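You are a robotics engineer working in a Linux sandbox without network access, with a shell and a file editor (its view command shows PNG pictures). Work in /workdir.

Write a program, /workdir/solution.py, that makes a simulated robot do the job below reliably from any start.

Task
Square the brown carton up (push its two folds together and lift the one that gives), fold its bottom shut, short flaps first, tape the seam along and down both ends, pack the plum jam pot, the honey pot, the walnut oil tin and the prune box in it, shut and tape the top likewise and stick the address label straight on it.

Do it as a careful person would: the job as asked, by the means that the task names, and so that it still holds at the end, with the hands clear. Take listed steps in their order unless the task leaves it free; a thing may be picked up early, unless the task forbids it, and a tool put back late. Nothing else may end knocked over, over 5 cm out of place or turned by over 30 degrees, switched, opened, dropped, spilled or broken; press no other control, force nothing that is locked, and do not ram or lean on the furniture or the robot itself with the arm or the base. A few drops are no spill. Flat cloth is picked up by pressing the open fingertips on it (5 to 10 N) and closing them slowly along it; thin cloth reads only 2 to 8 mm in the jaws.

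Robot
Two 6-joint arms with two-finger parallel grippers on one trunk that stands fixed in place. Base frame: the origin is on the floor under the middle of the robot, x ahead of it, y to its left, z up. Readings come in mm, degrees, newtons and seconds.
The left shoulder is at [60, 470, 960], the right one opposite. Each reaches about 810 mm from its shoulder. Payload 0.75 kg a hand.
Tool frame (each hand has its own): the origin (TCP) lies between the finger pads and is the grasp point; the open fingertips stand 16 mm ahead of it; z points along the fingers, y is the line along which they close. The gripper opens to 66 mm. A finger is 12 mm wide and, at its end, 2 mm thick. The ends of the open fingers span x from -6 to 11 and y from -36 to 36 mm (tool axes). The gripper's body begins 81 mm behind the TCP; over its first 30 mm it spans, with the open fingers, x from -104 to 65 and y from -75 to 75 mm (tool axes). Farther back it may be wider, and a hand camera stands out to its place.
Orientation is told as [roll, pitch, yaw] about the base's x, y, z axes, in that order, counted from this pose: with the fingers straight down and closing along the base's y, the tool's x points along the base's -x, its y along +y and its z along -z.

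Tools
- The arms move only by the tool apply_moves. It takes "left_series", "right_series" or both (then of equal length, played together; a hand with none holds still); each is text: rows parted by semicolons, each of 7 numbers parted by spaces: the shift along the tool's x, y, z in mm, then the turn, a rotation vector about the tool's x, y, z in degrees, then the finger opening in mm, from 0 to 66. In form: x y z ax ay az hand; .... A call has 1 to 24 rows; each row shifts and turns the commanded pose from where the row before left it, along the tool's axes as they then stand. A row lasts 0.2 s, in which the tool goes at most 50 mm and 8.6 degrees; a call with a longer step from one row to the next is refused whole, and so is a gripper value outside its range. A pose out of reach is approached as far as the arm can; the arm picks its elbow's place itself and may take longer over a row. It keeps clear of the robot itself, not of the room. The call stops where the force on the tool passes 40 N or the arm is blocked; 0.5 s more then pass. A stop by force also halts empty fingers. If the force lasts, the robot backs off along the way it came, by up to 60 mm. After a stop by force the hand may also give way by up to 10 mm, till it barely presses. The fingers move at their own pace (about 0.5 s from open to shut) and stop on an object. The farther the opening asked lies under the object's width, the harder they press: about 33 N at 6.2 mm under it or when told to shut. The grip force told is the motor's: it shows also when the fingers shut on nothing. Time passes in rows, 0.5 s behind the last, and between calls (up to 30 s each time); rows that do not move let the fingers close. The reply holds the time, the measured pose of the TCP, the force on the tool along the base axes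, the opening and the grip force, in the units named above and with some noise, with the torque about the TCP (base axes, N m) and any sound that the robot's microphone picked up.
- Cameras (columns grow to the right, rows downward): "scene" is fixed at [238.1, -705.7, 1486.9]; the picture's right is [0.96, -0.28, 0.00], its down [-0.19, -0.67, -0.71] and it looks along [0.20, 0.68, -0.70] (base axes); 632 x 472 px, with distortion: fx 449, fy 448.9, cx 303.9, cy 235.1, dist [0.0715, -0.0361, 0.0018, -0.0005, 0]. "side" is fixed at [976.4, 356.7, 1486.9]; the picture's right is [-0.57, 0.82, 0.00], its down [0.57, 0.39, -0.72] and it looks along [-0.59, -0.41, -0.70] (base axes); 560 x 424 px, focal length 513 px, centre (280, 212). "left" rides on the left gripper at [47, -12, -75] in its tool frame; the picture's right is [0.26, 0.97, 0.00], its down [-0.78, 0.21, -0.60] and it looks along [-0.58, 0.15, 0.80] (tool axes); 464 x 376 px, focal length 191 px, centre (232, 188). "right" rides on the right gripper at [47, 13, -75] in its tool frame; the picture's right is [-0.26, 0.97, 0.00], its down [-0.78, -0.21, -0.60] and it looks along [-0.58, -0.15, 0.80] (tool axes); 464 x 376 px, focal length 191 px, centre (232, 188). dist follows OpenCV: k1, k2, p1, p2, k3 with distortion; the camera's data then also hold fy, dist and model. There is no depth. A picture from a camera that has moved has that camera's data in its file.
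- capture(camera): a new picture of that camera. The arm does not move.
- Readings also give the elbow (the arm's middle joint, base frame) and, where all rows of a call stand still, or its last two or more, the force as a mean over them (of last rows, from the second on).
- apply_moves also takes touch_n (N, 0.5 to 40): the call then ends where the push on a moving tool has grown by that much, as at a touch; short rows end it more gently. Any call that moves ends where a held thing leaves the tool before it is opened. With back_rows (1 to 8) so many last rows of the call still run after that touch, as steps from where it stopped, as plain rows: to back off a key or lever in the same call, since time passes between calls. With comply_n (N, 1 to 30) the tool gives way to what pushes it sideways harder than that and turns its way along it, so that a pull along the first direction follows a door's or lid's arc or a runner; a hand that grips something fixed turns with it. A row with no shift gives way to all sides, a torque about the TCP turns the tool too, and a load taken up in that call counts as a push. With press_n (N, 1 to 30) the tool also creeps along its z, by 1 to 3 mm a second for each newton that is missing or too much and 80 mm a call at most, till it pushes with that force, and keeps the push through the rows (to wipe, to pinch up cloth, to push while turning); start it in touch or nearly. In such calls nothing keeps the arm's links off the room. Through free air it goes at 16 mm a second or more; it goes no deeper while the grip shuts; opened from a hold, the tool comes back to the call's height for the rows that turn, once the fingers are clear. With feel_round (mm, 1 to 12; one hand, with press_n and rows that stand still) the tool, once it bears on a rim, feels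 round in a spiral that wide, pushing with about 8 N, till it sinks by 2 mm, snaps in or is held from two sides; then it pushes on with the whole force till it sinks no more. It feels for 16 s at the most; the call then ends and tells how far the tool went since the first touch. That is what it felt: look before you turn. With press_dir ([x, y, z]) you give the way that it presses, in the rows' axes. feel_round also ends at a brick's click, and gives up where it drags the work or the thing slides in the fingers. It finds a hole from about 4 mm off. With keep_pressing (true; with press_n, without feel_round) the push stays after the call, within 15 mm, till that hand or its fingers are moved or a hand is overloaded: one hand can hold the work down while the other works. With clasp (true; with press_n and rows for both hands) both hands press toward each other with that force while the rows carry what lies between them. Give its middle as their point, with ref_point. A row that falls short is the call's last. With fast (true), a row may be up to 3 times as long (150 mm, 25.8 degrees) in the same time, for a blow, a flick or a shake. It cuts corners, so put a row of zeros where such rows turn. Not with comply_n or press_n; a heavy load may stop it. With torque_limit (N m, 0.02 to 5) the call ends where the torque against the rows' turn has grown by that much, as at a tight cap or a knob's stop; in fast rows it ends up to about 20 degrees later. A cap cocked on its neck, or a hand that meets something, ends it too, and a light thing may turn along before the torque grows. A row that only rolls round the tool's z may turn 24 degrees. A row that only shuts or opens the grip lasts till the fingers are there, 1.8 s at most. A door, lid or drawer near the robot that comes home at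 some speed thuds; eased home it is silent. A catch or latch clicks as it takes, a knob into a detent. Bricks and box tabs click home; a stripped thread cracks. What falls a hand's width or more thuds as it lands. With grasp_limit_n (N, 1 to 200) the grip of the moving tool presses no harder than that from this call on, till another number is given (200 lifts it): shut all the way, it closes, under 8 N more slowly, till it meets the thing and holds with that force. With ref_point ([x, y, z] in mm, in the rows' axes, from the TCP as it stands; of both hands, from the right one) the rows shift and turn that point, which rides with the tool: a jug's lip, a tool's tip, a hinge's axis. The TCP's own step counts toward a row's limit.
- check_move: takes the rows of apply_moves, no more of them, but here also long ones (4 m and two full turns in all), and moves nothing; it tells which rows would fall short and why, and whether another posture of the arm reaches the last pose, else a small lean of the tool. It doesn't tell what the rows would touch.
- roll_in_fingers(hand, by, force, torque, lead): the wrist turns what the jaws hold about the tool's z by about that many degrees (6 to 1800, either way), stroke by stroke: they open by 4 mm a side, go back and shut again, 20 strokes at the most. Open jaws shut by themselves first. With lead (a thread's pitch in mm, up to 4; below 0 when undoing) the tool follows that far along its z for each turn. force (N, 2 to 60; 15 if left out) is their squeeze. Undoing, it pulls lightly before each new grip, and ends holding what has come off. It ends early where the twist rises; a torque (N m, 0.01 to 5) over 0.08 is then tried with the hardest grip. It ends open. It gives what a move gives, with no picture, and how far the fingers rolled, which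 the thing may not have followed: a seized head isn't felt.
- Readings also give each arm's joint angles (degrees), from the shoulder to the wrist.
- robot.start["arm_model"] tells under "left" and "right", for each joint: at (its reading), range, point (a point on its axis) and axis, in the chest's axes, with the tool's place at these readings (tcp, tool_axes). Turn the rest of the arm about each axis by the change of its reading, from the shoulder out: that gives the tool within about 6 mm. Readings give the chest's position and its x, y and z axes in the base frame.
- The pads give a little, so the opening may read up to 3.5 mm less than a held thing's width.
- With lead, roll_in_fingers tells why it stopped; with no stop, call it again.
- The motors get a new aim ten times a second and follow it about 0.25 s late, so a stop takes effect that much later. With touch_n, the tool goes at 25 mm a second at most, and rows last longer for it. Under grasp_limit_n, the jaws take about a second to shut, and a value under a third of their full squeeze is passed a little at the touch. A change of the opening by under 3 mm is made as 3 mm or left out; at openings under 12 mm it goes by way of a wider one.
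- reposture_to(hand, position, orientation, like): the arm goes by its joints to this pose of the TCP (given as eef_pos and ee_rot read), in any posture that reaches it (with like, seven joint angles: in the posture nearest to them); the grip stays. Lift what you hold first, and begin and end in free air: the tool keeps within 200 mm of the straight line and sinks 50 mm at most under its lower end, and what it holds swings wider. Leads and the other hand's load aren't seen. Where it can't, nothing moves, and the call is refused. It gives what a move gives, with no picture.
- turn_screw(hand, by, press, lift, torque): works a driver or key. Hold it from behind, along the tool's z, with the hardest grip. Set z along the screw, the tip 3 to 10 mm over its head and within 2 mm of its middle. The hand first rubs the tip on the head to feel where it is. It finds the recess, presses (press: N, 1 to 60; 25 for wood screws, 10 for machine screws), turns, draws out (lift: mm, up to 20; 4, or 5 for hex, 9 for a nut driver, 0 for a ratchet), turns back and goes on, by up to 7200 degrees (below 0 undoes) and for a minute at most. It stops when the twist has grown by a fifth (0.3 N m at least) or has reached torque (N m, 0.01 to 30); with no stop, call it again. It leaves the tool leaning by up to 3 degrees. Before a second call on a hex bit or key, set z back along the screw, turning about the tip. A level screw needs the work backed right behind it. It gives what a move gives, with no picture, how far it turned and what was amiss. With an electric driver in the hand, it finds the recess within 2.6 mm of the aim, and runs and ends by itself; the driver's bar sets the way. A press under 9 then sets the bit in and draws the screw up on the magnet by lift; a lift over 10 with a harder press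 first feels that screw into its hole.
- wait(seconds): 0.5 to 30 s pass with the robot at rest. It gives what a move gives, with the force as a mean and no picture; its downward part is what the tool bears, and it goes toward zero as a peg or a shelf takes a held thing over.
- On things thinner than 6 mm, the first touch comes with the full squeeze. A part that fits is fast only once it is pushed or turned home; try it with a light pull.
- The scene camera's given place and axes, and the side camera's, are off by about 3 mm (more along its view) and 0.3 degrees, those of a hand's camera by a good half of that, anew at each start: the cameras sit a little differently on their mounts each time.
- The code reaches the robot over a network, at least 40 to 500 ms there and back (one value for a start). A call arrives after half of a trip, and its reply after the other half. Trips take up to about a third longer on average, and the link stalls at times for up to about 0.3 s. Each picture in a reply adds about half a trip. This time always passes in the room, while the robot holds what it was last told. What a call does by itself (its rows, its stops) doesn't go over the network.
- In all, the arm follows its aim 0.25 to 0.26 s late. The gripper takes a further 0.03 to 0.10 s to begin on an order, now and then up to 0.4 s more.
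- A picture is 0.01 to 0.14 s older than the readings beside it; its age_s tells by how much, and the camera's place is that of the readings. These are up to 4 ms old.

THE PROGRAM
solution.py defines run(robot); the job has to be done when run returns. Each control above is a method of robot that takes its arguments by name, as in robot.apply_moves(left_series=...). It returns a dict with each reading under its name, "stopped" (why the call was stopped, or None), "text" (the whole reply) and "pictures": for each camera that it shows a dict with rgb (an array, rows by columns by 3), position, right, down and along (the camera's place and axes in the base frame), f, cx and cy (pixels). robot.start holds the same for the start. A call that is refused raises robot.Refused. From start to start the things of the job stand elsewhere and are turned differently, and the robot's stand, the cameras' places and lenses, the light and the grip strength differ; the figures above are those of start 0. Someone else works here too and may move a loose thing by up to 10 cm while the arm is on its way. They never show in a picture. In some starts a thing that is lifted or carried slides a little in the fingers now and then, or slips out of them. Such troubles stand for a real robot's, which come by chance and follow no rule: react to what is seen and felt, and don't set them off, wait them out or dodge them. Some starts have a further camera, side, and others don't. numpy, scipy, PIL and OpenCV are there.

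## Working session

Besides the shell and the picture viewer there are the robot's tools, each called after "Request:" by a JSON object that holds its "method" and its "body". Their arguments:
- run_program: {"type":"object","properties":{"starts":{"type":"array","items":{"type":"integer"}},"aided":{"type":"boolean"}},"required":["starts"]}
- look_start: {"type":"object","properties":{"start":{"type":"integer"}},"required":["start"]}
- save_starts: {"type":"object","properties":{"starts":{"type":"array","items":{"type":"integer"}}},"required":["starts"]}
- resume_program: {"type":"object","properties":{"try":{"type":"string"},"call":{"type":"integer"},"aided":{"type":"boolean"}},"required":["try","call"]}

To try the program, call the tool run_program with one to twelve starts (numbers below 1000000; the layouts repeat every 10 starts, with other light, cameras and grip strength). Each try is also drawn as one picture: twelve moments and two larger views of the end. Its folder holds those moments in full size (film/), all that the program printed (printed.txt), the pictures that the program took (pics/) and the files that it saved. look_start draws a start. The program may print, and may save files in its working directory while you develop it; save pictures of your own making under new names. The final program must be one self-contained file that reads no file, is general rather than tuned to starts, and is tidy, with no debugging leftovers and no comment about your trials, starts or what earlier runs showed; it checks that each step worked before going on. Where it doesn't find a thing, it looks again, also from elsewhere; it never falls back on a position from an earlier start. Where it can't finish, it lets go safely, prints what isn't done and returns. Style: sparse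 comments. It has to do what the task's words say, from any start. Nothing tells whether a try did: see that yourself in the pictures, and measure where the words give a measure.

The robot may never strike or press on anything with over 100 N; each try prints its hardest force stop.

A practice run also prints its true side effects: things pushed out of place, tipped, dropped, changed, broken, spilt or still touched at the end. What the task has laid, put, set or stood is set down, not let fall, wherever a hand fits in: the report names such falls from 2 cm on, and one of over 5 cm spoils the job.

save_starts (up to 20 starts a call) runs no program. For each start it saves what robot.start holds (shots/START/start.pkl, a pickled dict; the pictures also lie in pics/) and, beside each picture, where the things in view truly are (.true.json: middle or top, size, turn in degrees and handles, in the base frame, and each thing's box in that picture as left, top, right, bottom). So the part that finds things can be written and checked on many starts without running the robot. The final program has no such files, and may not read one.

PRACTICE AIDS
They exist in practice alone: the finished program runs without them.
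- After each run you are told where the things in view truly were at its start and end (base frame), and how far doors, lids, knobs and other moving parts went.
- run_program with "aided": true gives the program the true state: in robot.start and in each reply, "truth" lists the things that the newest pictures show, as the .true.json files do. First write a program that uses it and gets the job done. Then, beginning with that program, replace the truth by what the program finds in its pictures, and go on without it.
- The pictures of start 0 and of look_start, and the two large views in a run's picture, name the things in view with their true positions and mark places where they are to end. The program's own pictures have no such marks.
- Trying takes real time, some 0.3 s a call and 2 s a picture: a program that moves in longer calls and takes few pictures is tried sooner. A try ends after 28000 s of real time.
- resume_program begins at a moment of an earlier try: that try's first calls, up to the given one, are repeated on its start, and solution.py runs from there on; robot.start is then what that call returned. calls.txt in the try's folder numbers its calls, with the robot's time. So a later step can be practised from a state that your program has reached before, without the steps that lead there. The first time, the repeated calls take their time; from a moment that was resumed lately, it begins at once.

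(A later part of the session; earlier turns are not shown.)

```bash
cd /workdir && cat src/h_shut.py src/i_tape.py src/j_pack.py src/k_label.py src/m_job.py
```

```text
class Shutting:
    """Folding the flaps of the carton's upper end. Places are given along the seam, toward the left arm, and up."""

    @property
    def top(self):
        return Pose(self.carton.pose.p + HEIGHT / 2 * Z, rot_z(self.carton.pose.yaw))

    @property
    def end(self):
        return TOP if self.carton.pose.R[2, 2] > 0 else BOTTOM

    @property
    def short_flaps(self):
        return {self.left: 'left', self.right: 'right'}

    @property
    def long_flaps(self):
        return dict(zip(self.arms, LONG[::-self.end]))

    def fold_of(self, side):
        return self.carton.folds[side, self.end]

    def expect(self, fold, *sides):
        self.look(self.carton.but(folds={(side, self.end): fold for side in sides}))

    def beside(self, side, R, inward, up, along=0.0, finger=0.0):
        """Tool pose with the inner fingertip at this place from the middle of a crease."""
        hinge = self.carton.hinge(side, self.end)
        point = TIP + Y * np.sign(hinge.R[:, 1] @ R[:, 1]) * finger
        return Pose.placing(point, hinge @ vec(along, inward, up), R)

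    def folding(self, side, R, angle, radius, along=0.0, grip=OPEN, sense=1, share=1.0):
        """Waypoint at which a fingertip holds a flap at this angle, from outside (sense 1) or from inside."""
        normal = sense * vec(0, cosd(angle), -sind(angle))
        _, inward, up = radius * vec(0, sind(angle), cosd(angle)) - (4 if grip else 7) * normal
        torque = (5.8 if side in SHORT else 9.0) * (12 + 0.33 * abs(angle))
        push = self.carton.hinge(side, self.end).R @ normal * share * torque / radius
        return self.beside(side, R, inward, up, along, grip / 2), grip, push

    def over_flap(self, side, tilt, lean=0.0, roll=1):
        return self.carton.hinge(side, self.end).R @ rot_y(lean) @ rot_x(tilt) @ axes(-Z, x=roll * X)

    def over_short_flaps(self):
        return {self.left: self.over_flap('left', 13, 16), self.right: self.over_flap('right', 14)}

    def spread(self, sides, turns, angle=-75):
        """Bends two opposite flaps outward, both at once so that the carton stays where it is."""
        near = lambda arm, inward, up: self.beside(sides[arm], turns[arm], inward, up, finger=OPEN / 2)
        bent = lambda arm, k, share=1.0: self.folding(sides[arm], turns[arm], k, 55, sense=-1, share=share)
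        for arm in self.arms:
            self.approach(arm, OPEN, [near(arm, 33, 110), near(arm, 30, 55), bent(arm, angle)[0]])
        self.look()
        self.follow({arm: [near(arm, 33, 105), near(arm, 30, 62)] for arm in self.arms}, speed=15)
        self.lead({arm: [near(arm, 25, 55), near(arm, 12, 55)] for arm in self.arms})
        self.lead({arm: [bent(arm, k) for k in np.linspace(0, angle, 7)] for arm in self.arms}, limit=25)
        self.follow({arm: [bent(arm, angle + 25, 0), near(arm, -15, 110)] for arm in self.arms}, speed=12)
        self.expect(angle / 2, *sides.values())

    def spread_flaps(self):
        """Makes room for the hand that packs."""
        long = self.long_flaps
        self.spread(self.short_flaps, self.over_short_flaps())
        self.spread(long, {self.left: self.over_flap(long[self.left], 18, roll=-1),
                           self.right: self.over_flap(long[self.right], 8, -28, -1)})

    def fold_short_flaps(self, angle=113):
        sides = self.short_flaps
        turns = self.over_short_flaps()
        near = lambda arm, inward, up: self.beside(sides[arm], turns[arm], inward, up, finger=OPEN / 2)
        bent = lambda arm, k, share=1.0: self.folding(sides[arm], turns[arm], k, 52, share=share)
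        out = FLAP * sind(min(0, *map(self.fold_of, SHORT))) - 26
        for arm in self.arms:
            self.approach(arm, OPEN, [near(arm, out, 95), near(arm, out, 50), bent(arm, angle)[0]])
        self.look()
        self.lead({arm: [near(arm, out, 85), near(arm, out, 58)] + [near(arm, k, 51) for k in np.arange(out + 8, -15, 19)]
                   for arm in self.arms})
        self.lead({arm: [bent(arm, k) for k in (-3, 15, 35, 60, 85, 100, angle)] for arm in self.arms}, limit=20)
        self.follow({arm: [bent(arm, 90, 0.3), bent(arm, 60, 0), near(arm, 35, 100)] for arm in self.arms}, speed=10)
        self.expect(61, *SHORT)

    def closing(self, arm, angle, share=1.0):
        """Waypoint of a shut hand that folds its long flap."""
        turn, along = (slanted(-70, -32), 40) if arm is self.left else (slanted(55, -30), -20)
        radius = 60 - max(0, angle - 48) / 4
        return self.folding(self.long_flaps[arm], self.top.R @ turn, angle, radius, along, 0, share=share)

    def come_behind(self, arm):
        """Brings a shut hand to the outside of its long flap. Returns the angles to fold it through."""
        side = self.long_flaps[arm]
        start = min(0, self.fold_of(side))
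        touch = self.closing(arm, 0)[0]
        near = lambda out, up: touch + self.carton.hinge(side, self.end).R @ vec(0, FLAP * sind(start) - out, up)
        self.approach(arm, 0, [near(31, 2), near(5, -10), touch, self.closing(arm, 88)[0]])
        self.lead({arm: [near(19, -7), near(5, -10)]})
        return [k for k in (-30, -15, 0, 12, 24, 36, 48) if k > start]

    def holding(self, across, up, grip, push):
        """Waypoint of the right hand over the far end of the seam."""
        return self.top @ at_tip(vec(70, across, up), slanted(40, -36)), grip, -push * Z

    def fold_long_flaps(self):
        """The left hand lies across both short flaps till the first long flap covers them."""
        left, right, sides = self.left, self.right, self.long_flaps
        bar = lambda up, push, along=-58: (self.top @ at_tip(vec(along, 48, up), axes(heading(180, -38), x=-Y)), 0, -push * Z)
        angles = self.come_behind(right)
        self.approach(left, 0, [bar(95, 0)[0], bar(-9, 0)[0]])
        self.look()
        self.lead({left: [bar(66, 0), bar(46, 0), bar(26, 2), bar(8, 4), bar(-5, 7), bar(-9, 9)]})
        self.lead({right: [self.closing(right, k) for k in angles]}, limit=25)
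        self.move(left, [bar(22, 0), bar(95, 0, -40)], speed=12)
        self.lead({right: [self.closing(right, k) for k in (60, 75, 88)] + [self.closing(right, 90, 1.5)]}, limit=25)
        self.expect(90, *SHORT, sides[right])
        anchor = self.top @ at_tip(vec(-20, -30, 4), axes(heading(55, -42), x=heading(145)))  # only the pads grip card
        self.move(right, (anchor, 0, -9 * Z))
        arc = [self.closing(left, k) for k in self.come_behind(left) + [60, 75, 88]] + [self.closing(left, 90, 1.5)]
        self.lead({right: [(anchor, 0, -9 * Z - push * (1, 1, 0)) for _, _, push in arc], left: arc}, limit=25, free=Z)
        self.expect(90, sides[left])
        self.move(right, self.closing(right, 88, 0.6))
        self.lead({right: [self.holding(-28, 13, 0, 3), self.holding(-26, 14, OPEN, 3), self.holding(-10, 14, OPEN, 3),
                           self.holding(0, 13, OPEN, 3), self.holding(0, 7, OPEN, 12)]})
        self.press({right: -15 * Z}, rest=1)
        self.move(left, [(left.aim + 30 * Z, 0, 0 * Z), left.aim.ahead(-60) + 50 * Z], speed=15)
        self.look()

    def shut(self):
        self.fold_short_flaps()
        self.fold_long_flaps()
GUN_WEIGHT = 4.5
USUAL_HOLD = Pose((183, 33.5, 2), rot_y(-41) @ rot_z(180))


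class Taping:
    def gun_routes(self, gun):
        grasps = [gun @ Pose((182, 33.5, -1), rot_x(-lean) @ rot_y(-slant) @ rot_z(180))
                  for slant in (36, 29, 22) for lean in (18, 15, 21, 12, 24, 9)]
        grasp = self.roomy(self.left, grasps, 22)[0]
        return [[grasp.ahead(-60) + 20 * Z, grasp]]

    def check_hold(self):
        """Sees how the gun lies in the fingers."""
        left, last = self.left, self.hold
        hold = lambda values: Pose(vec(last.p[0], *USUAL_HOLD.p[1:]) + values[[1, 5, 2]],
                                   rot_z(values[4]) @ rot_x(values[3]) @ rot_y(values[0]) @ last.R)
        shape = lambda values: THINGS['tape gun'].at(left.pose @ hold(values).inv)
        match = Match([self.view('left', with_load=True)], shape, (8, 4, 2, 3, 1.5, 1), slack=0.3).fit([(0,), (14,), (-14,)])
        require(15 < left.width < 28 and match.quality > 0.45, 'the tape gun is not in the hand')
        self.hold = Pose(hold(match.values).p, rot_y(match.values[0]) @ last.R)
        left.load, left.push_at = self.hold.inv @ GUN, self.hold.inv.p

    def take_gun(self):
        left = self.left
        left.grip = 44
        self.find('tape gun')
        grasp = self.close_in(left, 'tape gun', self.gun_routes, wrist=1)[1]
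        self.move(left, [grasp.ahead(-45), grasp.ahead(-15)], speed=12)
        self.settle({left: grasp}, tolerance=2)
        self.set_grip(left, 0)
        self.hold = USUAL_HOLD
        left.load = self.hold.inv @ GUN
        inward = (left.shoulder - grasp.p) * vec(1, 1, 0)
        drawn = lambda reach, up: grasp + unit(inward) * max(0, norm(inward) - reach) + up * Z
        # The shoulder cannot lift the gun at full stretch.
        self.move(left, [(drawn(615, 8), 0, Z), (drawn(604, 35), 0, GUN_WEIGHT * Z), drawn(598, 80), drawn(560, 200)], speed=10)

    def rolling(self, along, up, slope, forward=0.0, upward=0.0):
        """Waypoint with the roller's axle at this place by the seam and the gun's handle rising at this slope."""
        gun = self.top @ Pose((along, 0, up + 2), rot_x(90) @ rot_z(slope))
        return gun @ self.hold, 0, self.top.R @ vec(forward, 0, GUN_WEIGHT + upward)

    def roll(self, *stations, free=None):
        self.lead({self.left: [self.rolling(*station) for station in stations]}, free=free)

    def run_tape(self):
        left, right = self.left, self.right
        seam = self.top.R[:, 0]
        self.travel(left, [self.rolling(*station)[0] for station in
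                           ((-150, -50, 95), (-124, 0, 90), (-110, 22, 85), (0, 12, 80), (110, 12, 60), (124, -40, 25))], wrist=1)
        self.check_hold()
        self.settle({left: self.rolling(-140, -60, 95)[0]}, tolerance=2.5)
        self.roll((-124, -60, 95), (-116, -60, 95, 2), (-116, -60, 95, 3), (-116, -40, 95, 3, 3), (-116, -20, 95, 2, 3),
                  (-116, -5, 95, 2, 3), (-116, 10, 92, 2, 3), (-113, 20, 90, 2, 3), (-103, 22, 90, 2, 1), (-92, 14, 88, 3, -3))
        self.roll((-80, 11, 88, 3, -6), free=Z)
        self.check_hold()
        self.move(right, [(right.aim + 25 * Z, OPEN, 0 * Z), right.aim.ahead(-50) + vec(50, -60, 20)], speed=15)
        self.roll(*[(along, 11, slope, 2, -5) for along, slope in ((-50, 85), (-25, 85), (0, 85), (30, 80), (60, 72), (85, 66))], free=Z)
        self.check_hold()
        steady = lambda up: self.top @ at_tip(vec(-55, 0, up), slanted(15, -42))
        self.move(right, steady(50))
        self.lead({right: [steady(20), (steady(5), OPEN, -4 * Z)]})
        self.press({right: -13 * Z})
        self.roll((100, 12, 60, 2, -3), (113, 14, 50, 2, -2), free=Z)
        self.roll((126, 11, 40, 2, -1), (129, -2, 32, 0, -2), (124, -18, 30, -1, -2))
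        self.roll((122, -38, 30, -2, -2), (122, -56, 30, -3, -2), free=seam)
        self.check_hold()
        self.move(left, [self.rolling(*station) for station in ((150, -56, 35), (185, -35, 42), (180, 50, 42))], speed=10)
        self.move(right, [(right.aim + 25 * Z, OPEN, 0 * Z), right.aim.ahead(-50) + vec(50, -60, 20)], speed=15)

    def return_gun(self):
        left = self.left
        self.check_hold()
        home = self.places['tape gun']
        places = [home @ Pose(-shift * Y, rot_z(-turn)) @ Pose(self.hold.p, rot_x(-lean) @ self.hold.R)
                  for lean in range(6, 28, 3) for turn in (0, 3, 6) for shift in (0, 8, 16)]
        place = self.roomy(left, places, 16)[0]
        self.travel(left, [place + 120 * Z, place], wrist=1)
        self.lead({left: [place + up * Z for up in (60, 30, 14, 6)]})
        self.move(left, (place + left.lag, 0, 0 * Z), rest=1)
        self.set_grip(left, 45)
        left.load, left.push_at = np.zeros((0, 3)), TIP
        self.move(left, [left.aim.ahead(-30), left.aim.ahead(-60) + 30 * Z], speed=12)
        self.spot('tape gun', [self.view('left')]) or self.find('tape gun')

    def tape(self):
        self.take_gun()
        self.run_tape()
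        self.return_gun()
# Where each thing goes, along and across the seam, and the turns and leans with which the hand fits in there.
SLOTS = {'plum jam pot': (5, -44, [(85, 18)]), 'honey pot': (5, 44, [(90, -13)]),
         'walnut oil tin': (70, 0, [(180, 14), (0, -13)]), 'prune box': (-62, 0, [(0, 14), (180, -11)])}


class Packing:
    def clasping(self, place, roll, tilt, twist=0.0, out=0.0, force=10.0):
        """Waypoints of both hands on the end walls of the carton, rolled by this much from bottom up."""
        frame = place @ Pose(R=rot_x(180 - roll))
        height = 5 - 22 * np.sign(tilt) * (1 - cosd(tilt))  # the hand pivots on the finger that touches
        return {arm: (at_tip(frame @ vec(sign * (113.5 + 22 * sind(abs(tilt)) + out), 0, height),
                             rot_z(twist) @ frame.R @ axes(vec(-sign * cosd(tilt), 0, sind(tilt)), y=-Z)),
                      40, -sign * force * frame.R[:, 0]) for arm, sign in zip(self.arms, (1, -1))}

    def turn_over(self):
        together = lambda steps: {arm: [step[arm] for step in steps] for arm in self.arms}
        aloft, goal = Pose((420, -20, 928), rot_z(90)), STATIONS[TOP] + (HEIGHT / 2 + 2) * Z
        here = lambda: self.top - HEIGHT / 2 * Z
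        rolling = [self.clasping(aloft, 180 * k, 36 * (max(0, 1 - 3 * k) - max(0, 3 * k - 2))) for k in np.linspace(0, 1, 13)]
        way = lambda: [self.clasping(here() @ Pose(25 * Z, rot_z(10)), 0, 36, 6), *rolling, self.clasping(goal + 30 * Z, 180, -36, 6)]
        for arm in (self.right, self.left):
            self.approach(arm, 40, [step[arm][0] for step in (self.clasping(here() + 45 * Z, 0, 36, 6, 24), *way())])
        self.look()
        self.lead(together([self.clasping(here() + 15 * Z, 0, 36, 6, 16, 0)]), speed=15)
        self.settle({arm: pose for arm, (pose, *_) in self.clasping(here(), 0, 36, 6, 8).items()}, tolerance=2.5)
        self.lead(together([self.clasping(here(), 0, 36, 6, 0, force) for force in (2, 10)]))
        self.follow({arm: [(pose + arm.lag, *rest) for pose, *rest in route] for arm, route in together(way()).items()}, speed=14)
        self.lead(together([self.clasping(goal + up * Z, 180, -36, 6) for up in (18, 12)]))
        lowered = together([self.clasping(goal - 4 * Z, 180, -36, 6, out, force) for out, force in ((0, 10), (0, 0), (16, 0))])
        self.follow({arm: [(pose + arm.lag, *rest) for pose, *rest in route] for arm, route in lowered.items()}, speed=5)
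        self.follow(together([self.clasping(goal + up * Z, 180, -36, 6, out, 0) for up, out in ((15, 26), (70, 30))]), speed=10)
        self.look(Carton(goal, self.carton.shear, {(side, BOTTOM): 90 for side in LONG + SHORT}))

    def within_reach(self, pose, reach):
        """The pose leaned toward the left shoulder by as much as the arm needs."""
        pivot = np.cross(Z, unit((self.left.shoulder - pose.p) * vec(1, 1, 0)))
        leaned = [pose.turned(angle * pivot, pose.p) for angle in range(0, 40, 2)]
        return next((each for each in leaned if norm(each.ahead(-self.left.hand).p - self.left.shoulder) < reach), leaned[-1])

    def pack(self, name):
        left, (_, width, height), (along, across, ways) = self.left, GOODS[name], SLOTS[name]
        floor = lambda: Pose((*self.carton.pose.p[:2], TABLE + 7), self.top.R) @ Pose((along, across, 0))
        over = lambda place, up: self.within_reach(floor() @ place + up * Z, 565 if up > 80 else 575)
        places = {}

        def routes(thing):
            places.clear()
            for turn, lean in ways:
                hold = Pose((height - 6) * Z, axes(vec(-sind(lean), 0, -cosd(lean)), x=X))
                for angle in floor().yaw + turn + np.arange(-120, 121, 20) if 'pot' in name else (thing.yaw, thing.yaw + 180):
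                    places[Pose(thing.p, rot_z(angle)) @ hold] = Pose(R=rot_z(turn)) @ hold
            route = lambda pick: [pick + 70 * Z, pick, pick + 190 * Z] + [over(places[pick], up) for up in (175, 120, 0)]
            return list(map(route, self.roomy(left, [pick for pick in places if left.can_follow(route(pick))], 18, 120)))

        left.grip = min(OPEN, width + 22)
        pick = self.close_in(left, name, routes)[1]
        place = places[min(places, key=lambda each: each.gap(pick)[1])]
        self.lead({left: [pick + up * Z for up in (65, 45, 30, 12, 0)]})
        self.set_grip(left, 0)
        self.move(left, [pick + 30 * Z, pick + 190 * Z, over(place, 175)], speed=25)
        self.look()
        self.move(left, over(place, 120), speed=25)
        self.lead({left: [over(place, up) for up in (90, 76, 74)]}, speed=15)
        self.lead({left: [over(place, up) for up in (45, 20)]}, speed=10)
        self.settle({left: over(place, 1)}, tolerance=3)
        self.set_grip(left, width + 9)
        self.move(left, [left.aim + 30 * Z, over(place, 100), over(place, 150)], speed=15, rest=1)
        self.look()

    def pack_all(self):
        self.spread_flaps()
        self.travel(self.right, at_tip(vec(440, -190, 1010), slanted(100, -45)))
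        for name in GOODS:
            self.pack(name)
class Labelling:
    def pinching(self, label, along, up, slope):
        """Pose of the right hand at the near end of a label, fingers over and under it."""
        return label @ at_tip(vec(along, 0, up), axes(heading(0, -slope), y=Z))

    def take_label(self):
        right = self.right
        right.grip = 24
        self.find('label')
        route = lambda label: [self.pinching(label, *each, 30) for each in ((-72, 60), (-68, 0), (-43, 0), (-50, 110))]
        self.close_in(right, 'label', lambda label: [route(label)], wrist=-1)
        label = self.note('label', self.places['label'])
        at = lambda along, up: self.pinching(label, along, up, 30)
        self.lead({right: [at(-72, 40), at(-70, 20), at(-68, 0)]})
        self.settle({right: at(-64, 0)})
        self.settle({right: at(-43, 0)}, tolerance=2)
        self.set_grip(right, 0)
        self.move(right, [at(-45, 10), at(-48, 25), at(-50, 50), at(-50, 110)], speed=8)

    def lay_label(self):
        """The label's far half is laid on the carton and pressed on before the fingers let go of its near end."""
        left, right = self.left, self.right
        goal = lambda: self.top @ Pose((0, -32, 1))
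        at = lambda *place: self.pinching(goal(), *place)
        dab = lambda along, up, across=0: goal() @ at_tip(vec(along, across, up), slanted(-110, -45))
        right.load = block((-38, 38), (-40, 0), (16, 110))
        self.travel(right, [at(-40, 110, 10), at(-40, 60, 10), at(-43, 3, 26)], wrist=-1)
        right.load = np.zeros((0, 3))
        self.approach(left, 30, [dab(60, 110, 90), dab(35, 0)])
        self.look()
        self.lead({right: [at(*each) for each in ((-40, 70, 10), (-40, 50, 10), (-41, 35, 12), (-42, 20, 18), (-43, 8, 24), (-43, 5, 25))]}, rest=1)
        self.lead({left: [dab(45, 50, 20), dab(35, 20), (dab(35, 2), 30, -3 * Z)]})
        self.press({left: -8 * Z}, rest=1)
        self.move(right, (right.aim + 5 * Z, 14), rest=2)
        self.move(right, [at(-62, 12, 25), at(-80, 25, 25)], speed=5, rest=1)
        self.move(right, at(-130, 80, 25))
        for along in (10, -15, -45, 50):
            self.move(left, [(left.aim + 20 * Z, 30, 0 * Z), dab(along, 18)])
            self.move(left, (dab(along, 0), 30, -8 * Z), rest=1)
        self.move(left, [(left.aim + 30 * Z, 30, 0 * Z), dab(0, 120, 40)])
        self.look()

    def label(self):
        self.take_label()
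        self.lay_label()
class Job(Squaring, Shutting, Taping, Packing, Labelling, Sight):
    def steps(self):
        return [('finding the things', self.survey), ('squaring the carton', self.square_up),
                ('shutting the bottom', self.shut), ('taping the bottom', self.tape), ('turning the carton over', self.turn_over),
                ('packing', self.pack_all), ('shutting the top', self.shut), ('taping the top', self.tape), ('labelling', self.label)]
```

```bash
cd /workdir && cat dev/load.py dev/job.py dev/lg.py dev/fl.py dev/vs.py dev/dry.py dev/sub.py dev/mont.py
```

```text
import glob as _g
for _f in sorted(_g.glob('/workdir/src/*.py')): exec(compile(open(_f).read(),_f,'exec'))
import pickle,os,json,time,sys
np.set_printoptions(precision=1,suppress=True,linewidth=200)
def fake_body(n):
    class R: start=pickle.load(open(f'/workdir/shots/{n}/start.pkl','rb'))
    return Body(R)
def set_cal(arms,values):
    for arm,own in zip(arms,values.reshape(2,18)):
        arm.offsets, arm.mount = own[:6], Pose.small(own[12:]); arm.base = Pose(arm.shoulder) @ Pose.small(own[6:12]) @ Pose(-arm.shoulder); arm.pose=arm.pose_at(arm.q)
def ortho(v,z,x0,x1,y0,y1,s,grid=50):
    xs=np.arange(x1,x0,-1/s); ys=np.arange(y1,y0,-1/s)
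    P=np.stack([*np.meshgrid(xs,ys,indexing='ij'),np.full((len(xs),len(ys)),z)],-1); uv=v.project(P).astype(np.float32)
    im=cv2.remap(v.rgb[:,:,::-1].copy(),uv[...,0],uv[...,1],cv2.INTER_CUBIC)
    if grid:
        for x in range(int(np.ceil(x0/grid)*grid),int(x1),grid):
            cv2.line(im,(0,int((x1-x)*s)),(im.shape[1],int((x1-x)*s)),(255,255,0),1); cv2.putText(im,str(x),(2,int((x1-x)*s)-2),0,0.4,(255,255,255))
        for y in range(int(np.ceil(y0/grid)*grid),int(y1),grid):
            cv2.line(im,(int((y1-y)*s),0),(int((y1-y)*s),im.shape[0]),(255,255,0),1); cv2.putText(im,str(y),(int((y1-y)*s)+2,12),0,0.4,(255,255,255))
    return im
def tile(ims,cols,path='/workdir/tmp/a.png',scale=1):
    h=max(i.shape[0] for i in ims); w=max(i.shape[1] for i in ims)
    ims=[cv2.copyMakeBorder(i,0,h-i.shape[0],0,w-i.shape[1],0) for i in ims]; ims+=[np.zeros_like(ims[0])]*(-len(ims)%cols)
    im=np.vstack([np.hstack(ims[i:i+cols]) for i in range(0,len(ims),cols)])
    cv2.imwrite(path,cv2.resize(im,None,fx=scale,fy=scale,interpolation=cv2.INTER_AREA if scale<1 else cv2.INTER_CUBIC))
def load_view(path):
    d=pickle.load(open(path,'rb')); v=View.__new__(View); v.__dict__.update(d); v.pose=Pose(*d['pose']); v.arm=d['arm']; v.name=v.arm or ('scene' if v.rgb.shape[1]>600 else 'side')
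    if 'free' in d: v.image=np.dstack([cv2.GaussianBlur(v.rgb,(0,0),0.6),cv2.imdecode(d['free'],0)])
    return v
class DevMixin:
    """call counting, marks, truth, saved views"""
    n=0; truth={}
    def call(s,control,**k):
        r=super().call(control,**k); s.n+=1; s.last=r; s.last_control=control
        if r.get('truth'): s.truth={t['name'].replace('brown carton','c'):t for t in r['truth']}
        if control!='capture':
            pickle.dump((s.n,r['t'],bool(r.get('stopped')),[(a.q,a.aim_q,a.force,np.array(r.get(a.name+'_torque',[0,0,0])),a.width) for a in s.arms]),open('log.pkl','ab'))
            extra=[l for l in r['text'].split('\n') if l.strip() and not l.startswith(('t:','left_','right_','chest')) and 'joints allow' not in l and 'stops so far' not in l]
            if extra or r.get('stopped'): print('  >>',s.n,str(r.get('stopped'))[:70],[e[:110] for e in extra if not e.startswith('stopped')])
        return r
    def mark(s,tag=''):
        if s.last_control=='capture': s.call('wait',seconds=0.5)
        def flat(o):
            if isinstance(o,Pose): return ('#P',o.p,o.R)
            if isinstance(o,Arm): return ('#A',o.name)
            if isinstance(o,dict): return {flat(k):flat(v) for k,v in o.items()}
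            if isinstance(o,list): return [flat(v) for v in o]
            if type(o).__name__ in globals() and hasattr(o,'__dict__') and not isinstance(o,type): return ('#O',type(o).__name__,flat(o.__dict__))
            if isinstance(o,tuple): return ('#T',tuple(flat(v) for v in o))
            return o
        st=flat({k:v for k,v in s.__dict__.items() if k not in('robot','last','arms','left','right') and k[0]!='_'}); arms=[flat(a.__dict__) for a in s.arms]
        pickle.dump((st,arms),open(f'state_{s.n}.pkl','wb')); print('MARK',tag,s.n)
    @classmethod
    def resume(cls,robot,run,n):
        s=cls.__new__(cls); st,arms=pickle.load(open(f'/workdir/runs/{run}/state_{n}.pkl','rb'))
        s.arms=[Arm.__new__(Arm),Arm.__new__(Arm)]; s.left,s.right=s.arms
        def un(o):
            if isinstance(o,tuple):
                if o[0]=='#P': return Pose(o[1],o[2])
                if o[0]=='#A': return s.arms[o[1]=='right']
                if o[0]=='#T': return tuple(un(v) for v in o[1])
                if o[0]=='#O': x=globals()[o[1]].__new__(globals()[o[1]]); x.__dict__.update(un(o[2])); return x
            if isinstance(o,dict): return {un(k):un(v) for k,v in o.items()}
            if isinstance(o,list): return [un(v) for v in o]
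            return o
        for a,d in zip(s.arms,arms): a.__dict__.update(un(d))
        s.__dict__.update(un(st)); s.robot=robot
        for a in s.arms:
            if not hasattr(a,'sent'): a.sent=a.aim_nominal; a.push=np.zeros(3); a.push_at=TIP
            if not hasattr(a,'lag'): a.lag=np.zeros(3)
            if not hasattr(a,'slip'): a.slip=np.zeros(6)
            if not hasattr(a,'load'): a.load=np.zeros((0,3))
        if not hasattr(s,'things'): s.things={'goods':[(Pose((450,310,770)),vec(130,100,32))],'gun':[(Pose((677,211,769)),vec(63,154,29))],'feeder':[(Pose((445,-340,778)),vec(80,60,38))]}
        if robot is not None: s.last=robot.start
        return s
    def pic(s,cam,tag=None):
        name=cam if isinstance(cam,str) else cam.name
        return s.view(name)
    def keep(s,v,tag=None):
        pickle.dump(dict(free=cv2.imencode('.png',v.image[...,3])[1],q=getattr(v,'q',None),on_tool=v.arm and (v.on_tool.p,v.on_tool.R),qs=[a.q for a in s.arms],rgb=v.rgb,lens=v.lens,dist=v.dist,pose=(v.pose.p,v.pose.R),arm=v.arm and v.arm.name,truth=s.truth,tools=[(a.pose.p,a.pose.R,a.width) for a in s.arms]),open(f'v{s.n:04d}{"_"+tag if tag else ""}.pkl','wb'))
    def show(s,tag='',*names):
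        o=[''.join(w[0] for w in n.split()[1:])+f"={t['now']:.0f}" for n,t in s.truth.items() if 'now' in t]
        c=s.truth.get('c'); print(tag,s.n,(c['centre'],c['yaw'],c['tilt']) if c else '',' '.join(o),*[(t['centre'],t['yaw'],t['tilt']) for n,t in s.truth.items() if any(k in n for k in names)])
    def snap(s,tag='',guess=None,cams=('scene',)):
        t={}
        for c in cams: s.pic(c); t.update(s.truth)
        s.truth=t
        if type(s.robot).__name__=='Fake': s.c=guess or s.c; s.things['carton']=s.c.boxes(); return s.c
        s.c=true_carton(t,guess or s.c); s.things['carton']=s.c.boxes(); print(tag,s.n,desc(s.c)); return s.c
    def st(s,a,tag=''): print(' ',tag,a.name[0],a.pose.p,'e',a.pose.p-a.aim.p,'de',to_rotvec(a.pose.R@a.aim.R.T),'f',a.force,'w',a.width,'q',a.q.round().astype(int))
    def goto(s,a,pose,flip=False):
        q=[q for q in a.solutions(pose) if (q[4]<0)==flip]
        if not q: raise Failure(f'no posture {pose.p}')
        s.swing(a,q[0])
class Dev(DevMixin,Traveller):
    @classmethod
    def fresh(cls,robot,n):
        s=cls(robot); set_cal(s.arms,pickle.load(open(f'/workdir/dev/cal{n}.pkl','rb')))
        dx,dy,dw={3:(2,-6,-0.6),14:(5.5,0.5,0.3)}[n]; g=(Pose((473+dx,-40+dy,0),rot_z(dw))@Pose((-473,40,0))).inv
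        for a in s.arms: a.base=g@a.base; a.pose=a.pose_at(a.q)
        return s
def tip(p,R): return Pose.placing(TIP,np.asarray(p,float),R)
def cam_aim(a,pos,target,down):
    cam=Pose(vec(47,-12,-75),axes(vec(-.58,.15,.8),x=vec(.26,.97,0))) if a.name=='left' else Pose(vec(47,13,-75),axes(vec(-.58,-.15,.8),x=vec(-.26,.97,0)))
    return Pose(pos,axes(np.asarray(target,float)-pos,y=np.asarray(down,float)))@cam.inv
def gunpose(p,az,beta):
    t=heading(az); return Pose(p,np.column_stack([cosd(beta)*t+sind(beta)*Z,-sind(beta)*t+cosd(beta)*Z,np.cross(t,Z)]))
def look_pose(a,pos,target,down=Z,off=18):
    P=cam_aim(a,pos,target,down); right=unit(np.cross(down,np.asarray(target,float)-pos))
    return P.turned(-off*right,np.asarray(pos,float))
def rate(a,poses):
    o=[]
    for q in a.solutions(poses[0]):
        p=a.track(dense(poses),q)
        if p is not None: o.append((round(min(a.margin(x) for x in p)),round(min(abs(x[4]) for x in p)),bool(q[4]<0),p))
    return o
def gap(a,qa,ga,c,qc,gc):
    from scipy.spatial.distance import cdist
    (A,ra),(B,rb)=a.shell(qa,ga),c.shell(qc,gc); return (cdist(A,B)-ra[:,None]-rb).min()
def read_log(run):
    o=[]; f=open(_g.glob(f'/workdir/runs/{run}*/log.pkl')[0],'rb')
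    while True:
        try: o.append(pickle.load(f))
        except EOFError: return o
def jac(a,q):
    P=a.nominal(q); J=[]
    for e in np.eye(6):
        Q=a.nominal(q+0.01*e); J.append(np.r_[(Q.p-P.p)/1000/np.radians(0.01),to_rotvec(Q.R@P.R.T)/0.01])
    return np.array(J).T
def true_carton(truth,guess):
    """fit the model to the listed parts"""
    obs=[]; folds=dict(guess.folds); sh=guess.shear
    for n,t in truth.items():
        w=n.split()
        if w[0]!='c' or len(w)==2: continue
        if len(w)==1: obs.append((lambda c:c.wall('front').p,t['centre']))
        elif w[2]=='wall': obs.append((lambda c,s=w[1]:c.wall(s).p,t['centre'])); sh=t['now'] if w[1]!='back' else 180-t['now']
        else:
            e=TOP if w[2]=='top' else BOTTOM; folds[w[1],e]=t['now']
            obs.append((lambda c,s=w[1],e=e:c.hinge(s,e).p,t['pivot'])); obs.append((lambda c,s=w[1],e=e:c.flap(s,e)@vec(0,0,38),t['centre']))
    mk=lambda x:Carton(guess.pose@Pose.small(x),sh,folds)
    r=least_squares(lambda x:np.concatenate([f(mk(x))-p for f,p in obs]+[1e-3*x]),np.zeros(6))
    if np.abs(r.fun).max()>2.5: print('  truth fit',np.abs(r.fun).max().round(1))
    return mk(r.x)
def desc(c):
    P=c.pose; return f"p{P.p} az{P.yaw:.1f} up{P.R[:,2].round(2).tolist()} sh{c.shear:.0f} "+' '.join(f"{s[0]}{'t' if e>0 else 'b'}={v:.0f}" for (s,e),v in c.folds.items() if abs(v)>2)
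def lying(x,y,yaw=0,shear=2): 
    c=Carton(Pose(R=axes(X,x=Y)),shear); return c.but(Pose((x,y,742),rot_z(yaw))@Pose(-c.wall('front').p)@c.pose)
def upright(x,y,az,shear=90,folds=None,end=BOTTOM,gap=0): return Carton(Pose((x,y,0),rot_z(az)@rot_x(180*(end==BOTTOM))),shear,folds).resting(gap)
GUNPTS=np.vstack([block((-12,170),(0,30),(-29,29),step=25),block((174,294),(23,43),(-20,20),step=25)]+[vec(103,60,0)+50*heading(a)+Z*z for a in range(0,360,30) for z in (-25,25)])
def true_gun(t,guess):
    t=t['red tape gun']
    def f(x):
        G=guess@Pose.small(x); r=[G@vec(140,50.5,0)-t['centre'],(np.degrees(np.arccos(np.clip(-G.R[2,2],-1,1)))-t['tilt'])*np.ones(1),1e-2*x]
        if abs(G.R[2,0])<0.93: r.append(cosd(np.degrees(np.arcsin(G.R[2,0])))*wrap(G.yaw-180-t['yaw'])*np.ones(1))
        else: r.append(np.zeros(1))
        if 'handles' in t: r.append(G@vec(234,33.5,0)-t['handles'][0])
        return np.concatenate(r)
    return guess@Pose.small(least_squares(f,np.zeros(6)).x)

def load_survey(run):
    """body with calibration, live views, merged truth"""
    n=int(run.split('start')[1]); b=fake_body(n if n<20 else 0); vs=[]; T={}
    set_cal(b.arms,pickle.load(open(f'/workdir/runs/{run}/cal.pkl','rb')))
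    for p in sorted(_g.glob(f'/workdir/runs/{run}/v*.pkl')):
        d=pickle.load(open(p,'rb')); v=View.__new__(View); v.rgb,v.lens,v.dist=d['rgb'],d['lens'],d['dist']; v.arm={'left':b.left,'right':b.right}.get(d['arm']); v.tag=p[:-4].split('_')[-1]; v.truth=d['truth']
        v.name=d['arm'] or ('scene' if v.rgb.shape[1]>600 else 'side'); v.qs=d['qs']; v.widths=[t[2] for t in d['tools']]
        if v.arm: v.q=d['q']; v.on_tool=Pose(*d['on_tool'])
        else: v.told=Pose(*d['pose'])
        v.locate(); vs.append(v); T.update(d['truth'])
    return b,vs,T
def prep(b,v):
    for a,q,w in zip(b.arms,v.qs,v.widths): a.q=q; a.pose=a.pose_at(q); a.width=w
    v.blot_out([p for a in b.arms for p in a.bodies(a is v.arm)])
def overlay(v,edges,boxes=(),scale=1):
    im=cv2.resize(v.rgb[:,:,::-1].copy(),None,fx=scale,fy=scale,interpolation=cv2.INTER_CUBIC); ok=~hidden(edges[:,0],v.pose.p,boxes)&(v.sample(v.image,edges[None,:,0])[0,:,3]>0)
    for m,t,_ in edges[ok]:
        a,c=((v.project(np.array([m-0.6*t,m+0.6*t]))+0.5)*scale-0.5)*16
        if min(a.min(),c.min())>-5000: cv2.line(im,tuple(a.astype(int)),tuple(c.astype(int)),(255,255,0),1,cv2.LINE_AA,4)
    return im
exec(compile(open('/workdir/dev/job.py').read(),'/workdir/dev/job.py','exec'))
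# Watch: the real Job, logging against the truth (aided) into dev.txt. DryJob: no pictures, for dev/dry.py
import traceback,contextlib
def fc(c): return (c.pose.p,c.pose.R,c.shear,dict(c.folds))
def uc(t): return Carton(Pose(t[0],t[1]),t[2],t[3])
def where(k=2):
    f=sys._getframe(k); o=[]
    while f and len(o)<2:
        if '/src/' in f.f_code.co_filename and f.f_code.co_name not in('look','expect','spot','<lambda>','<listcomp>'): o.append(f'{f.f_code.co_name}:{f.f_lineno}')
        f=f.f_back
    return o[0] if o else '?'
TRUE_NAME={'label':'address label','tape gun':'red tape gun'}
def true_place(T,name,guess):
    if name=='tape gun': return true_gun(T,guess)
    t=T[TRUE_NAME.get(name,name)]; return Pose(vec(*t['centre'])-(GOODS[name][2]/2*Z if name in GOODS else 0),rot_z(guess.yaw+wrap(t['yaw']+90-guess.yaw,180)))
def cerr(c,t):
    d=t.pose.inv@c.pose.p; tilt=norm(to_rotvec(c.pose.R@t.pose.R.T)[:2]); yaw=to_rotvec(c.pose.R@t.pose.R.T)[2]
    f={f"{s[0]}{'t' if e>0 else 'b'}":round(v-t.folds[s,e]) for (s,e),v in c.folds.items() if abs(v-t.folds[s,e])>4}
    worst=max(norm(c.points()-t.points()))
    return worst,f"err{(c.pose.p-t.pose.p).round(1).tolist()} yaw{yaw:.1f} tilt{tilt:.0f} sh{c.shear-t.shear:.1f} {f or ''} worst{worst:.0f}"
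class Watch(DevMixin,Job):
    hybrid=False; gauge=Pose(); _recent=(); _seen={}; _match=None; known={}
    def call(s,control,**k):
        r=super().call(control,**k)
        if control=='capture' and r.get('truth'):
            s._seen={**s._seen,**s.truth}
            for n,t in s.truth.items():
                o=s.known.get(n)
                if o and n in [*GOODS,'red tape gun','address label'] and norm(vec(*t['centre'])-o['centre'])>6 and s.left.grip>0 and s.right.grip>0: print('   MOVED',s.n,n,o['centre'],t['centre'],t['tilt'])
            s.known={**s.known,**s.truth}
        return r
    def view(s,camera,**k):
        v=super().view(camera,**k); s.keep(v); s._recent=[*s._recent[-30:],s.n]; return v
    def true(s,guess):
        if not any(n[:2] in('c','c ') for n in s._seen): return None
        t=true_carton(s._seen,guess.but(s.gauge.inv@guess.pose)); return t.but(s.gauge@t.pose)
    def accept(s,m): s._match=m; s._fits+=1; return super().accept(m)
    _fits=0
    def look(s,guess=None,*a,**k):
        before=s.carton; g=guess or before; s._seen={}; n0=s.n; s._fits=0; t0=time.process_time(); err=None
        try: ok=super().look(guess,*a,**k)
        except Failure as e: err=e; ok=False
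        t=s.true(g); m=s._match; w,e=cerr(s.carton,t) if t else (0,'')
        print(f"L{s.n} {where()} {'' if ok is not False else 'UNSEEN '}q{m.quality:.2f} n{m.support:.0f} f{s._fits} {time.process_time()-t0:.1f}s {e} {'BAD' if w>9 else ''}\n      {desc(t or s.carton)}")
        pickle.dump(dict(views=[n for n in s._recent if n>n0],before=fc(before),guess=fc(g),fit=fc(s.carton),true=t and fc(t),where=where()),open(f'look{s.n:04d}.pkl','wb'))
        if s.hybrid and t and (w>9 or ok is False): s.carton=t; s.things['carton']=t.boxes(); return True
        if err: raise err
        return ok
    def perr(s,name):
        if TRUE_NAME.get(name,name) not in s.known: return ''
        P=s.places[name]; t=s.gauge@true_place(s.known,name,s.gauge.inv@P); return f"err{(P.p-t.p).round(1).tolist()} yaw{0 if 'pot' in name else wrap(P.yaw-t.yaw):.1f}"
    def spot(s,name,views,*a,**k):
        t0=time.process_time(); p=super().spot(name,views,*a,**k); print(f'S{s.n} {where()} {name}',(f'{p.p} {p.yaw:.0f} '+s.perr(name)) if p else 'UNSEEN',f'{time.process_time()-t0:.1f}s'); return p
    def align(s,camera):
        m=super().align(camera); print('align',camera,m.values,f'q{m.quality:.2f} n{m.support:.0f}',camera in s.fixed); return m
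    def survey(s):
        t0=time.process_time(); super().survey()
        pickle.dump([(a.offsets,a.base.p,a.base.R,a.mount.p,a.mount.R) for a in s.arms],open('arms.pkl','wb'))
        if s.known:
            ns=[n for n in s.places if n!='tape gun']; A=np.array([true_place(s.known,n,s.places[n]).p for n in ns]); B=np.array([s.places[n].p for n in ns])
            mk=lambda x:Pose(vec(*x[:2],0)).turned(x[2]*Z,vec(470,0,0)); x=least_squares(lambda x:(mk(x)@A-B)[:,:2].ravel(),np.zeros(3),loss='soft_l1').x; s.gauge=mk(x); print('gauge',x,f'cpu{time.process_time()-t0:.0f}')
            for n in s.places: print('  ',n,s.places[n].p,round(s.places[n].yaw),s.perr(n))
            s._seen=s.known; t=s.true(s.carton); print('   carton',f'q{s._match.quality:.2f}',cerr(s.carton,t)[1],desc(t))
    def check_hold(s):
        L=s.left; s._seen={}
        try: return super().check_hold()
        finally:
            o=f"H{s.n} {where()} {s.hold.p} g{to_rotvec(s.hold.R@rot_z(180))[1]:.1f} w{L.width} roller{s.top.inv@(L.pose@s.hold.inv.p)}"
            if 'red tape gun' in s._seen:
                g=s.gauge@true_gun(s._seen,s.gauge.inv@L.pose@s.hold.inv); h=g.inv@L.pose; o+=f" TRUE {h.p} {to_rotvec(h.R@rot_z(180))} roller{s.top.inv@g.p}"
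            print(o)
    def set_grip(s,arm,width,**k):
        r=super().set_grip(arm,width,**k)
        if width==0: print(f'   grip{s.n} {where()} {arm.name[0]} w{arm.width}')
        return r
class DryJob(DevMixin,Job):
    def survey(s):
        T={}; layout=int(sys.argv[1])%10; s.fixed={}; s.places={}
        for f in _g.glob(f'/workdir/shots/{layout}/pics/*.true.json')+_g.glob(f'/workdir/shots/1{layout}/pics/*.true.json'):
            for t in json.load(open(f))['things']: T[t['name']]=t
        set_cal(s.arms,pickle.load(open('/workdir/dev/cal3.pkl','rb')))
        for a,q in zip(s.arms,SURVEY[[0,2]]): s.swing(a,q); a.camera=cam_aim(a,0*Z,Z,Y).inv
        c=T['brown carton']; s.carton=lying(*c['centre'][:2],c['yaw']+90); s.things['carton']=s.carton.boxes()
        x,y,w={0:(724,195,5),5:(710,190,5),6:(703,182,0),7:(708,193,0),8:(708,175,-3),9:(690,187,4)}.get(layout,(692,186,0))
        s.note('tape gun',Pose.placing(vec(103,60.5,0),vec(x-5,y-12,769),rot_z(w)@np.column_stack([Y,X,-Z])))
        for n in [*GOODS,'label']: s.note(n,true_place(T,n,Pose()))
    def view(s,*a,**k): return None
    def spot(s,name,*a,**k): return s.note(name,s.places[name])
    def look(s,guess=None,*a,**k): s.carton=guess or s.carton; s.things['carton']=s.carton.boxes(); return True
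    def check_hold(s): s.left.push_at=s.hold.inv.p
    def mark(s,tag=''): pass
def main(robot,first=0,last=99,resume=None,hybrid=False,steps=None,cls=None):
    dry=type(robot).__name__=='Fake'; cls=DryJob if dry else cls or Watch; t0=time.time(); out='all done'
    with contextlib.redirect_stdout(sys.stdout if dry else open('dev.txt','w',buffering=1)):
        b=cls.resume(robot,*resume) if resume else cls(robot); b.hybrid=hybrid
        for k,(name,step) in enumerate(steps(b) if steps else b.steps()):
            if not first<=k<=last: continue
            try: step()
            except Exception as e:
                if dry: raise
                out=f'FAILED {name} at {b.n}: {e!r}'; print(out,''.join(traceback.format_tb(e.__traceback__)[-6:]))
                try: b.views(*b.arms)
                except Exception: pass
                break
            b.mark(f'{k} {name} real{time.time()-t0:.0f} cpu{time.process_time():.0f}')
    print(out); return b
# python dev/lg.py RUN from to [starts..]: dev.txt between two MARK numbers (step indices), compact
import sys,glob,re
run,a,b=sys.argv[1],int(sys.argv[2]),int(sys.argv[3])
for d in sorted(glob.glob(f'/workdir/runs/{run}_start*'),key=lambda d:int(d.split('start')[1])):
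    if sys.argv[4:] and d.split('start')[1] not in sys.argv[4:]: continue
    k=None; o=[]; L=open(d+'/dev.txt').read().replace('\n      p',' | p').split('\n')
    k=next((int(l.split()[1]) for l in L if l.startswith('MARK')),a)
    for l in L:
        if l.startswith('MARK'): k=int(l.split()[1])+1; continue
        if a<=k<=b and l.strip() and not re.search(r"\['heard: (rip,? ?)+'\]|^  File|^    |grip\d+ approach",l):
            l=re.sub(r' f1 \d\.\ds| up\[-?0\.0\d?, -?0\.0\d?, -?1\.0\]| tilt0|\'|(?<=\d)\.(?=[ \]])',"",l); o.append(re.sub(' +',' ',l).replace('stopped in row','STOP').replace('the force on the tool passed its limit','force')[:200])
    if o: print('==',d.split('/')[-1]); print('\n'.join(o))
# python dev/fl.py RUN_startN from to: per call tip, error to aim, force, q2, width of both arms
import sys
exec(open('/workdir/dev/load.py').read())
run,a,c=sys.argv[1],int(sys.argv[2]),int(sys.argv[3]); which=sys.argv[4] if len(sys.argv)>4 else 'lr'
f=sorted(_g.glob(f'/workdir/runs/{run}/state_*.pkl')); b=Watch.resume(None,run,int(f[0].split('_')[-1][:-4])) if f else Watch.resume(None,*sys.argv[5].split('/'))
I=lambda v:' '.join(f'{x:4.0f}' for x in v)
for n,t,st,arms in read_log(run+'/../'+run):
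    if a<=n<=c: print(n,'S' if st else ' ',' | '.join(f"{I(A.pose_at(q)@TIP)} e{I(A.pose_at(q).p-A.pose_at(aq).p)} r{norm(to_rotvec(A.pose_at(q).R@A.pose_at(aq).R.T)):3.0f} f{I(F)} q{I(q[[1,2,4]])} w{w:4.1f}" for A,(q,aq,F,T,w) in zip(b.arms,arms) if A.name[0] in which))
# python dev/vs.py scale cols RUN_startN/n[,n..][:cams] ... -> tmp/a.png ; shows the views of the look that ends at call n (or view n itself), o suffix = overlay fit
import sys
exec(open('/workdir/dev/load.py').read())
sc,cols=float(sys.argv[1]),int(sys.argv[2]); ims=[]
for a in sys.argv[3:]:
    a,_,cams=a.partition(':'); run,ns=a.split('/')
    for n in ns.split(','):
        ov=n.endswith('o'); n=int(n.rstrip('o')); f=f'/workdir/runs/{run}/look{n:04d}.pkl'; d=pickle.load(open(f,'rb')) if os.path.exists(f) else dict(views=[n])
        for k in d['views']:
            v=load_view(f'/workdir/runs/{run}/v{k:04d}.pkl')
            if cams and v.name not in cams: continue
            im=overlay(v,uc(d['fit']).edges(uc(d['guess'])),uc(d['fit']).boxes()) if ov else v.rgb[:,:,::-1].copy()
            if not v.arm:
                c=np.clip(v.project(vec(420,20,830)).astype(int),(170,138),np.array(im.shape[1::-1])-(170,138)); im=cv2.resize(im[c[1]-138:c[1]+138,c[0]-170:c[0]+170],(464,376),interpolation=cv2.INTER_CUBIC)
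            cv2.putText(im,f"{run.replace('_start','/')} {k} {v.name}",(3,14),0,0.5,(255,255,0)); ims.append(im)
tile(ims,cols,scale=sc)
# kinematic dry run of solution.py: python dev/dry.py [start] [-v]; prints per job step: min q2, min margin, min |q4|, min arm gap, min furniture clearance
import sys,os,runpy
exec(open('/workdir/dev/load.py').read())
stats={}
LOW={'call','send','play','follow','move','lead','settle','press','set_grip','swing','reposture','travel','approach','reply','apply_moves','reposture_to','wait','<genexpr>','<listcomp>','carry','roll'}
class Fake:
    dry=True
    class Refused(Exception): pass
    def __init__(s,n):
        s.start=pickle.load(open(f'/workdir/shots/{n}/start.pkl','rb')); s.truth=json.load(open(f'/workdir/shots/{n}/pics/000_scene.true.json'))['things']; s.order=[]
    def reply(s,**k):
        b=sys._getframe(2).f_locals['self']; r=dict(stopped=None,text='',t=0,truth=s.truth)
        for a in b.arms:
            P=a.nominal(a.aim_q); r.update({a.name+'_eef_pos':P.p,a.name+'_ee_rot':Rotation.from_matrix(P.R@DOWN).as_euler('xyz',degrees=True),a.name+'_joint angles':np.insert(a.aim_q,2,0),a.name+'_contact_force':[0,0,0],a.name+'_grip_width':max(a.grip,3.0)})
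        (A,ra),(B,rb)=[a.shell(a.aim_q,a.grip) for a in b.arms]; d=(cdist(A,B)-ra[:,None]-rb).min()
        f=sys._getframe(1)
        while f.f_code.co_name in LOW: f=f.f_back
        key=f.f_code.co_name
        if not s.order or s.order[-1][0]!=key: s.order.append([key,np.full(9,999.),0])
        fur=[min((norm(np.maximum(np.abs(fr.inv@P)-h,0))-rr).min() for fr,h in FURNITURE[1:]) for P,rr in ((A,ra),(B,rb))]
        v=np.r_[[a.aim_q[2]+a.offsets[2] for a in b.arms],[a.margin(a.aim_q) for a in b.arms],[abs(a.aim_q[4]) for a in b.arms],d,fur]
        if os.environ.get('STEP')==key: print('   line',f.f_lineno,' '.join(f'{x:4.0f}' for x in v),b.left.aim@TIP,b.right.aim@TIP,file=sys.stderr)
        s.order[-1][1]=np.minimum(s.order[-1][1],v); s.order[-1][2]+=1
        return r
    def apply_moves(s,**k):
        for key,v in k.items():
            if key.endswith('series'):
                for row in v.split(';'):
                    x=np.array(row.split(),float); assert norm(x[:3])<=50 and norm(x[3:6])<=8.6,(key,x)
        return s.reply()
    def wait(s,**k): return s.reply()
    def reposture_to(s,**k):
        b=sys._getframe(1).f_locals['self']; a=[a for a in b.arms if a.name==k['hand']][0]; a.aim_q=np.delete(k['like'],2); return s.reply()
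    def capture(s,camera): return dict(pictures={camera:s.start['pictures'].get(camera,s.start['pictures']['scene'])},truth=s.truth)
os.makedirs('/workdir/tmp/dry',exist_ok=True); os.chdir('/workdir/tmp/dry')
import io,contextlib
F=Fake(int(sys.argv[1]) if len(sys.argv)>1 else 3)
try:
    with contextlib.redirect_stdout(io.StringIO() if '-v' not in sys.argv else sys.stdout) as o:
        runpy.run_path(os.environ.get('SOL','/workdir/solution.py'))['run'](F)
finally:
    print('step               calls  q2 L,R  margin   |q4|   gap  furniture')
    for k,v,n in F.order:
        bad=min(v[:2])<48 or min(v[2:4])<7 or min(v[4:6])<8 or v[6]<22 or min(v[7:])<5
        if bad or '-a' in sys.argv: print(f'{k:18s} {n:3d} ',' '.join(f'{x:4.0f}' for x in v),'<<' if bad else '')
print('dry ok',sum(o[2] for o in F.order),'calls')
def sub(path,*pairs):
    path='/workdir/'+path; s=open(path).read()
    for a,b in pairs:
        assert a in s,(path,a)
        s=s.replace(a,b)
    open(path,'w').write(s)
import sys,glob,cv2,numpy as np,os
# mont.py run cols scale [filters]
run=glob.glob(f'/workdir/runs/{sys.argv[1]}*')[0]; cols=int(sys.argv[2]); sc=float(sys.argv[3]); flt=sys.argv[4:]
fs=[f for f in sorted(glob.glob(run+'/pics/*.png'),key=lambda f:int(os.path.basename(f).split('_')[0])) if not os.path.basename(f).startswith('000')]
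crop=None; rng=None
for a in list(flt):
    if a.startswith('crop='): crop=[int(x) for x in a[5:].split(',')]; flt.remove(a)
    if a.startswith('n='): rng=[int(x) for x in a[2:].split('-')]; flt.remove(a)
if flt: fs=[f for f in fs if any(k in os.path.basename(f) for k in flt)]
if rng: fs=[f for f in fs if rng[0]<=int(os.path.basename(f).split('_')[0])<=rng[1]]
ims=[]
for f in fs:
    i=cv2.imread(f)
    if crop: i=i[crop[1]:crop[3],crop[0]:crop[2]]
    i=cv2.resize(i,None,fx=sc,fy=sc,interpolation=cv2.INTER_CUBIC if sc>1 else cv2.INTER_AREA)
    cv2.putText(i,os.path.basename(f)[:-4],(4,16),0,0.5,(0,255,255),1); ims.append(i)
h=max(i.shape[0] for i in ims); w=max(i.shape[1] for i in ims)
ims=[cv2.copyMakeBorder(i,0,h-i.shape[0],0,w-i.shape[1],0) for i in ims]
while len(ims)%cols: ims.append(np.zeros_like(ims[0]))
cv2.imwrite('/workdir/tmp/a.png',np.vstack([np.hstack(ims[i:i+cols]) for i in range(0,len(ims),cols)]))
print(len(fs))
```

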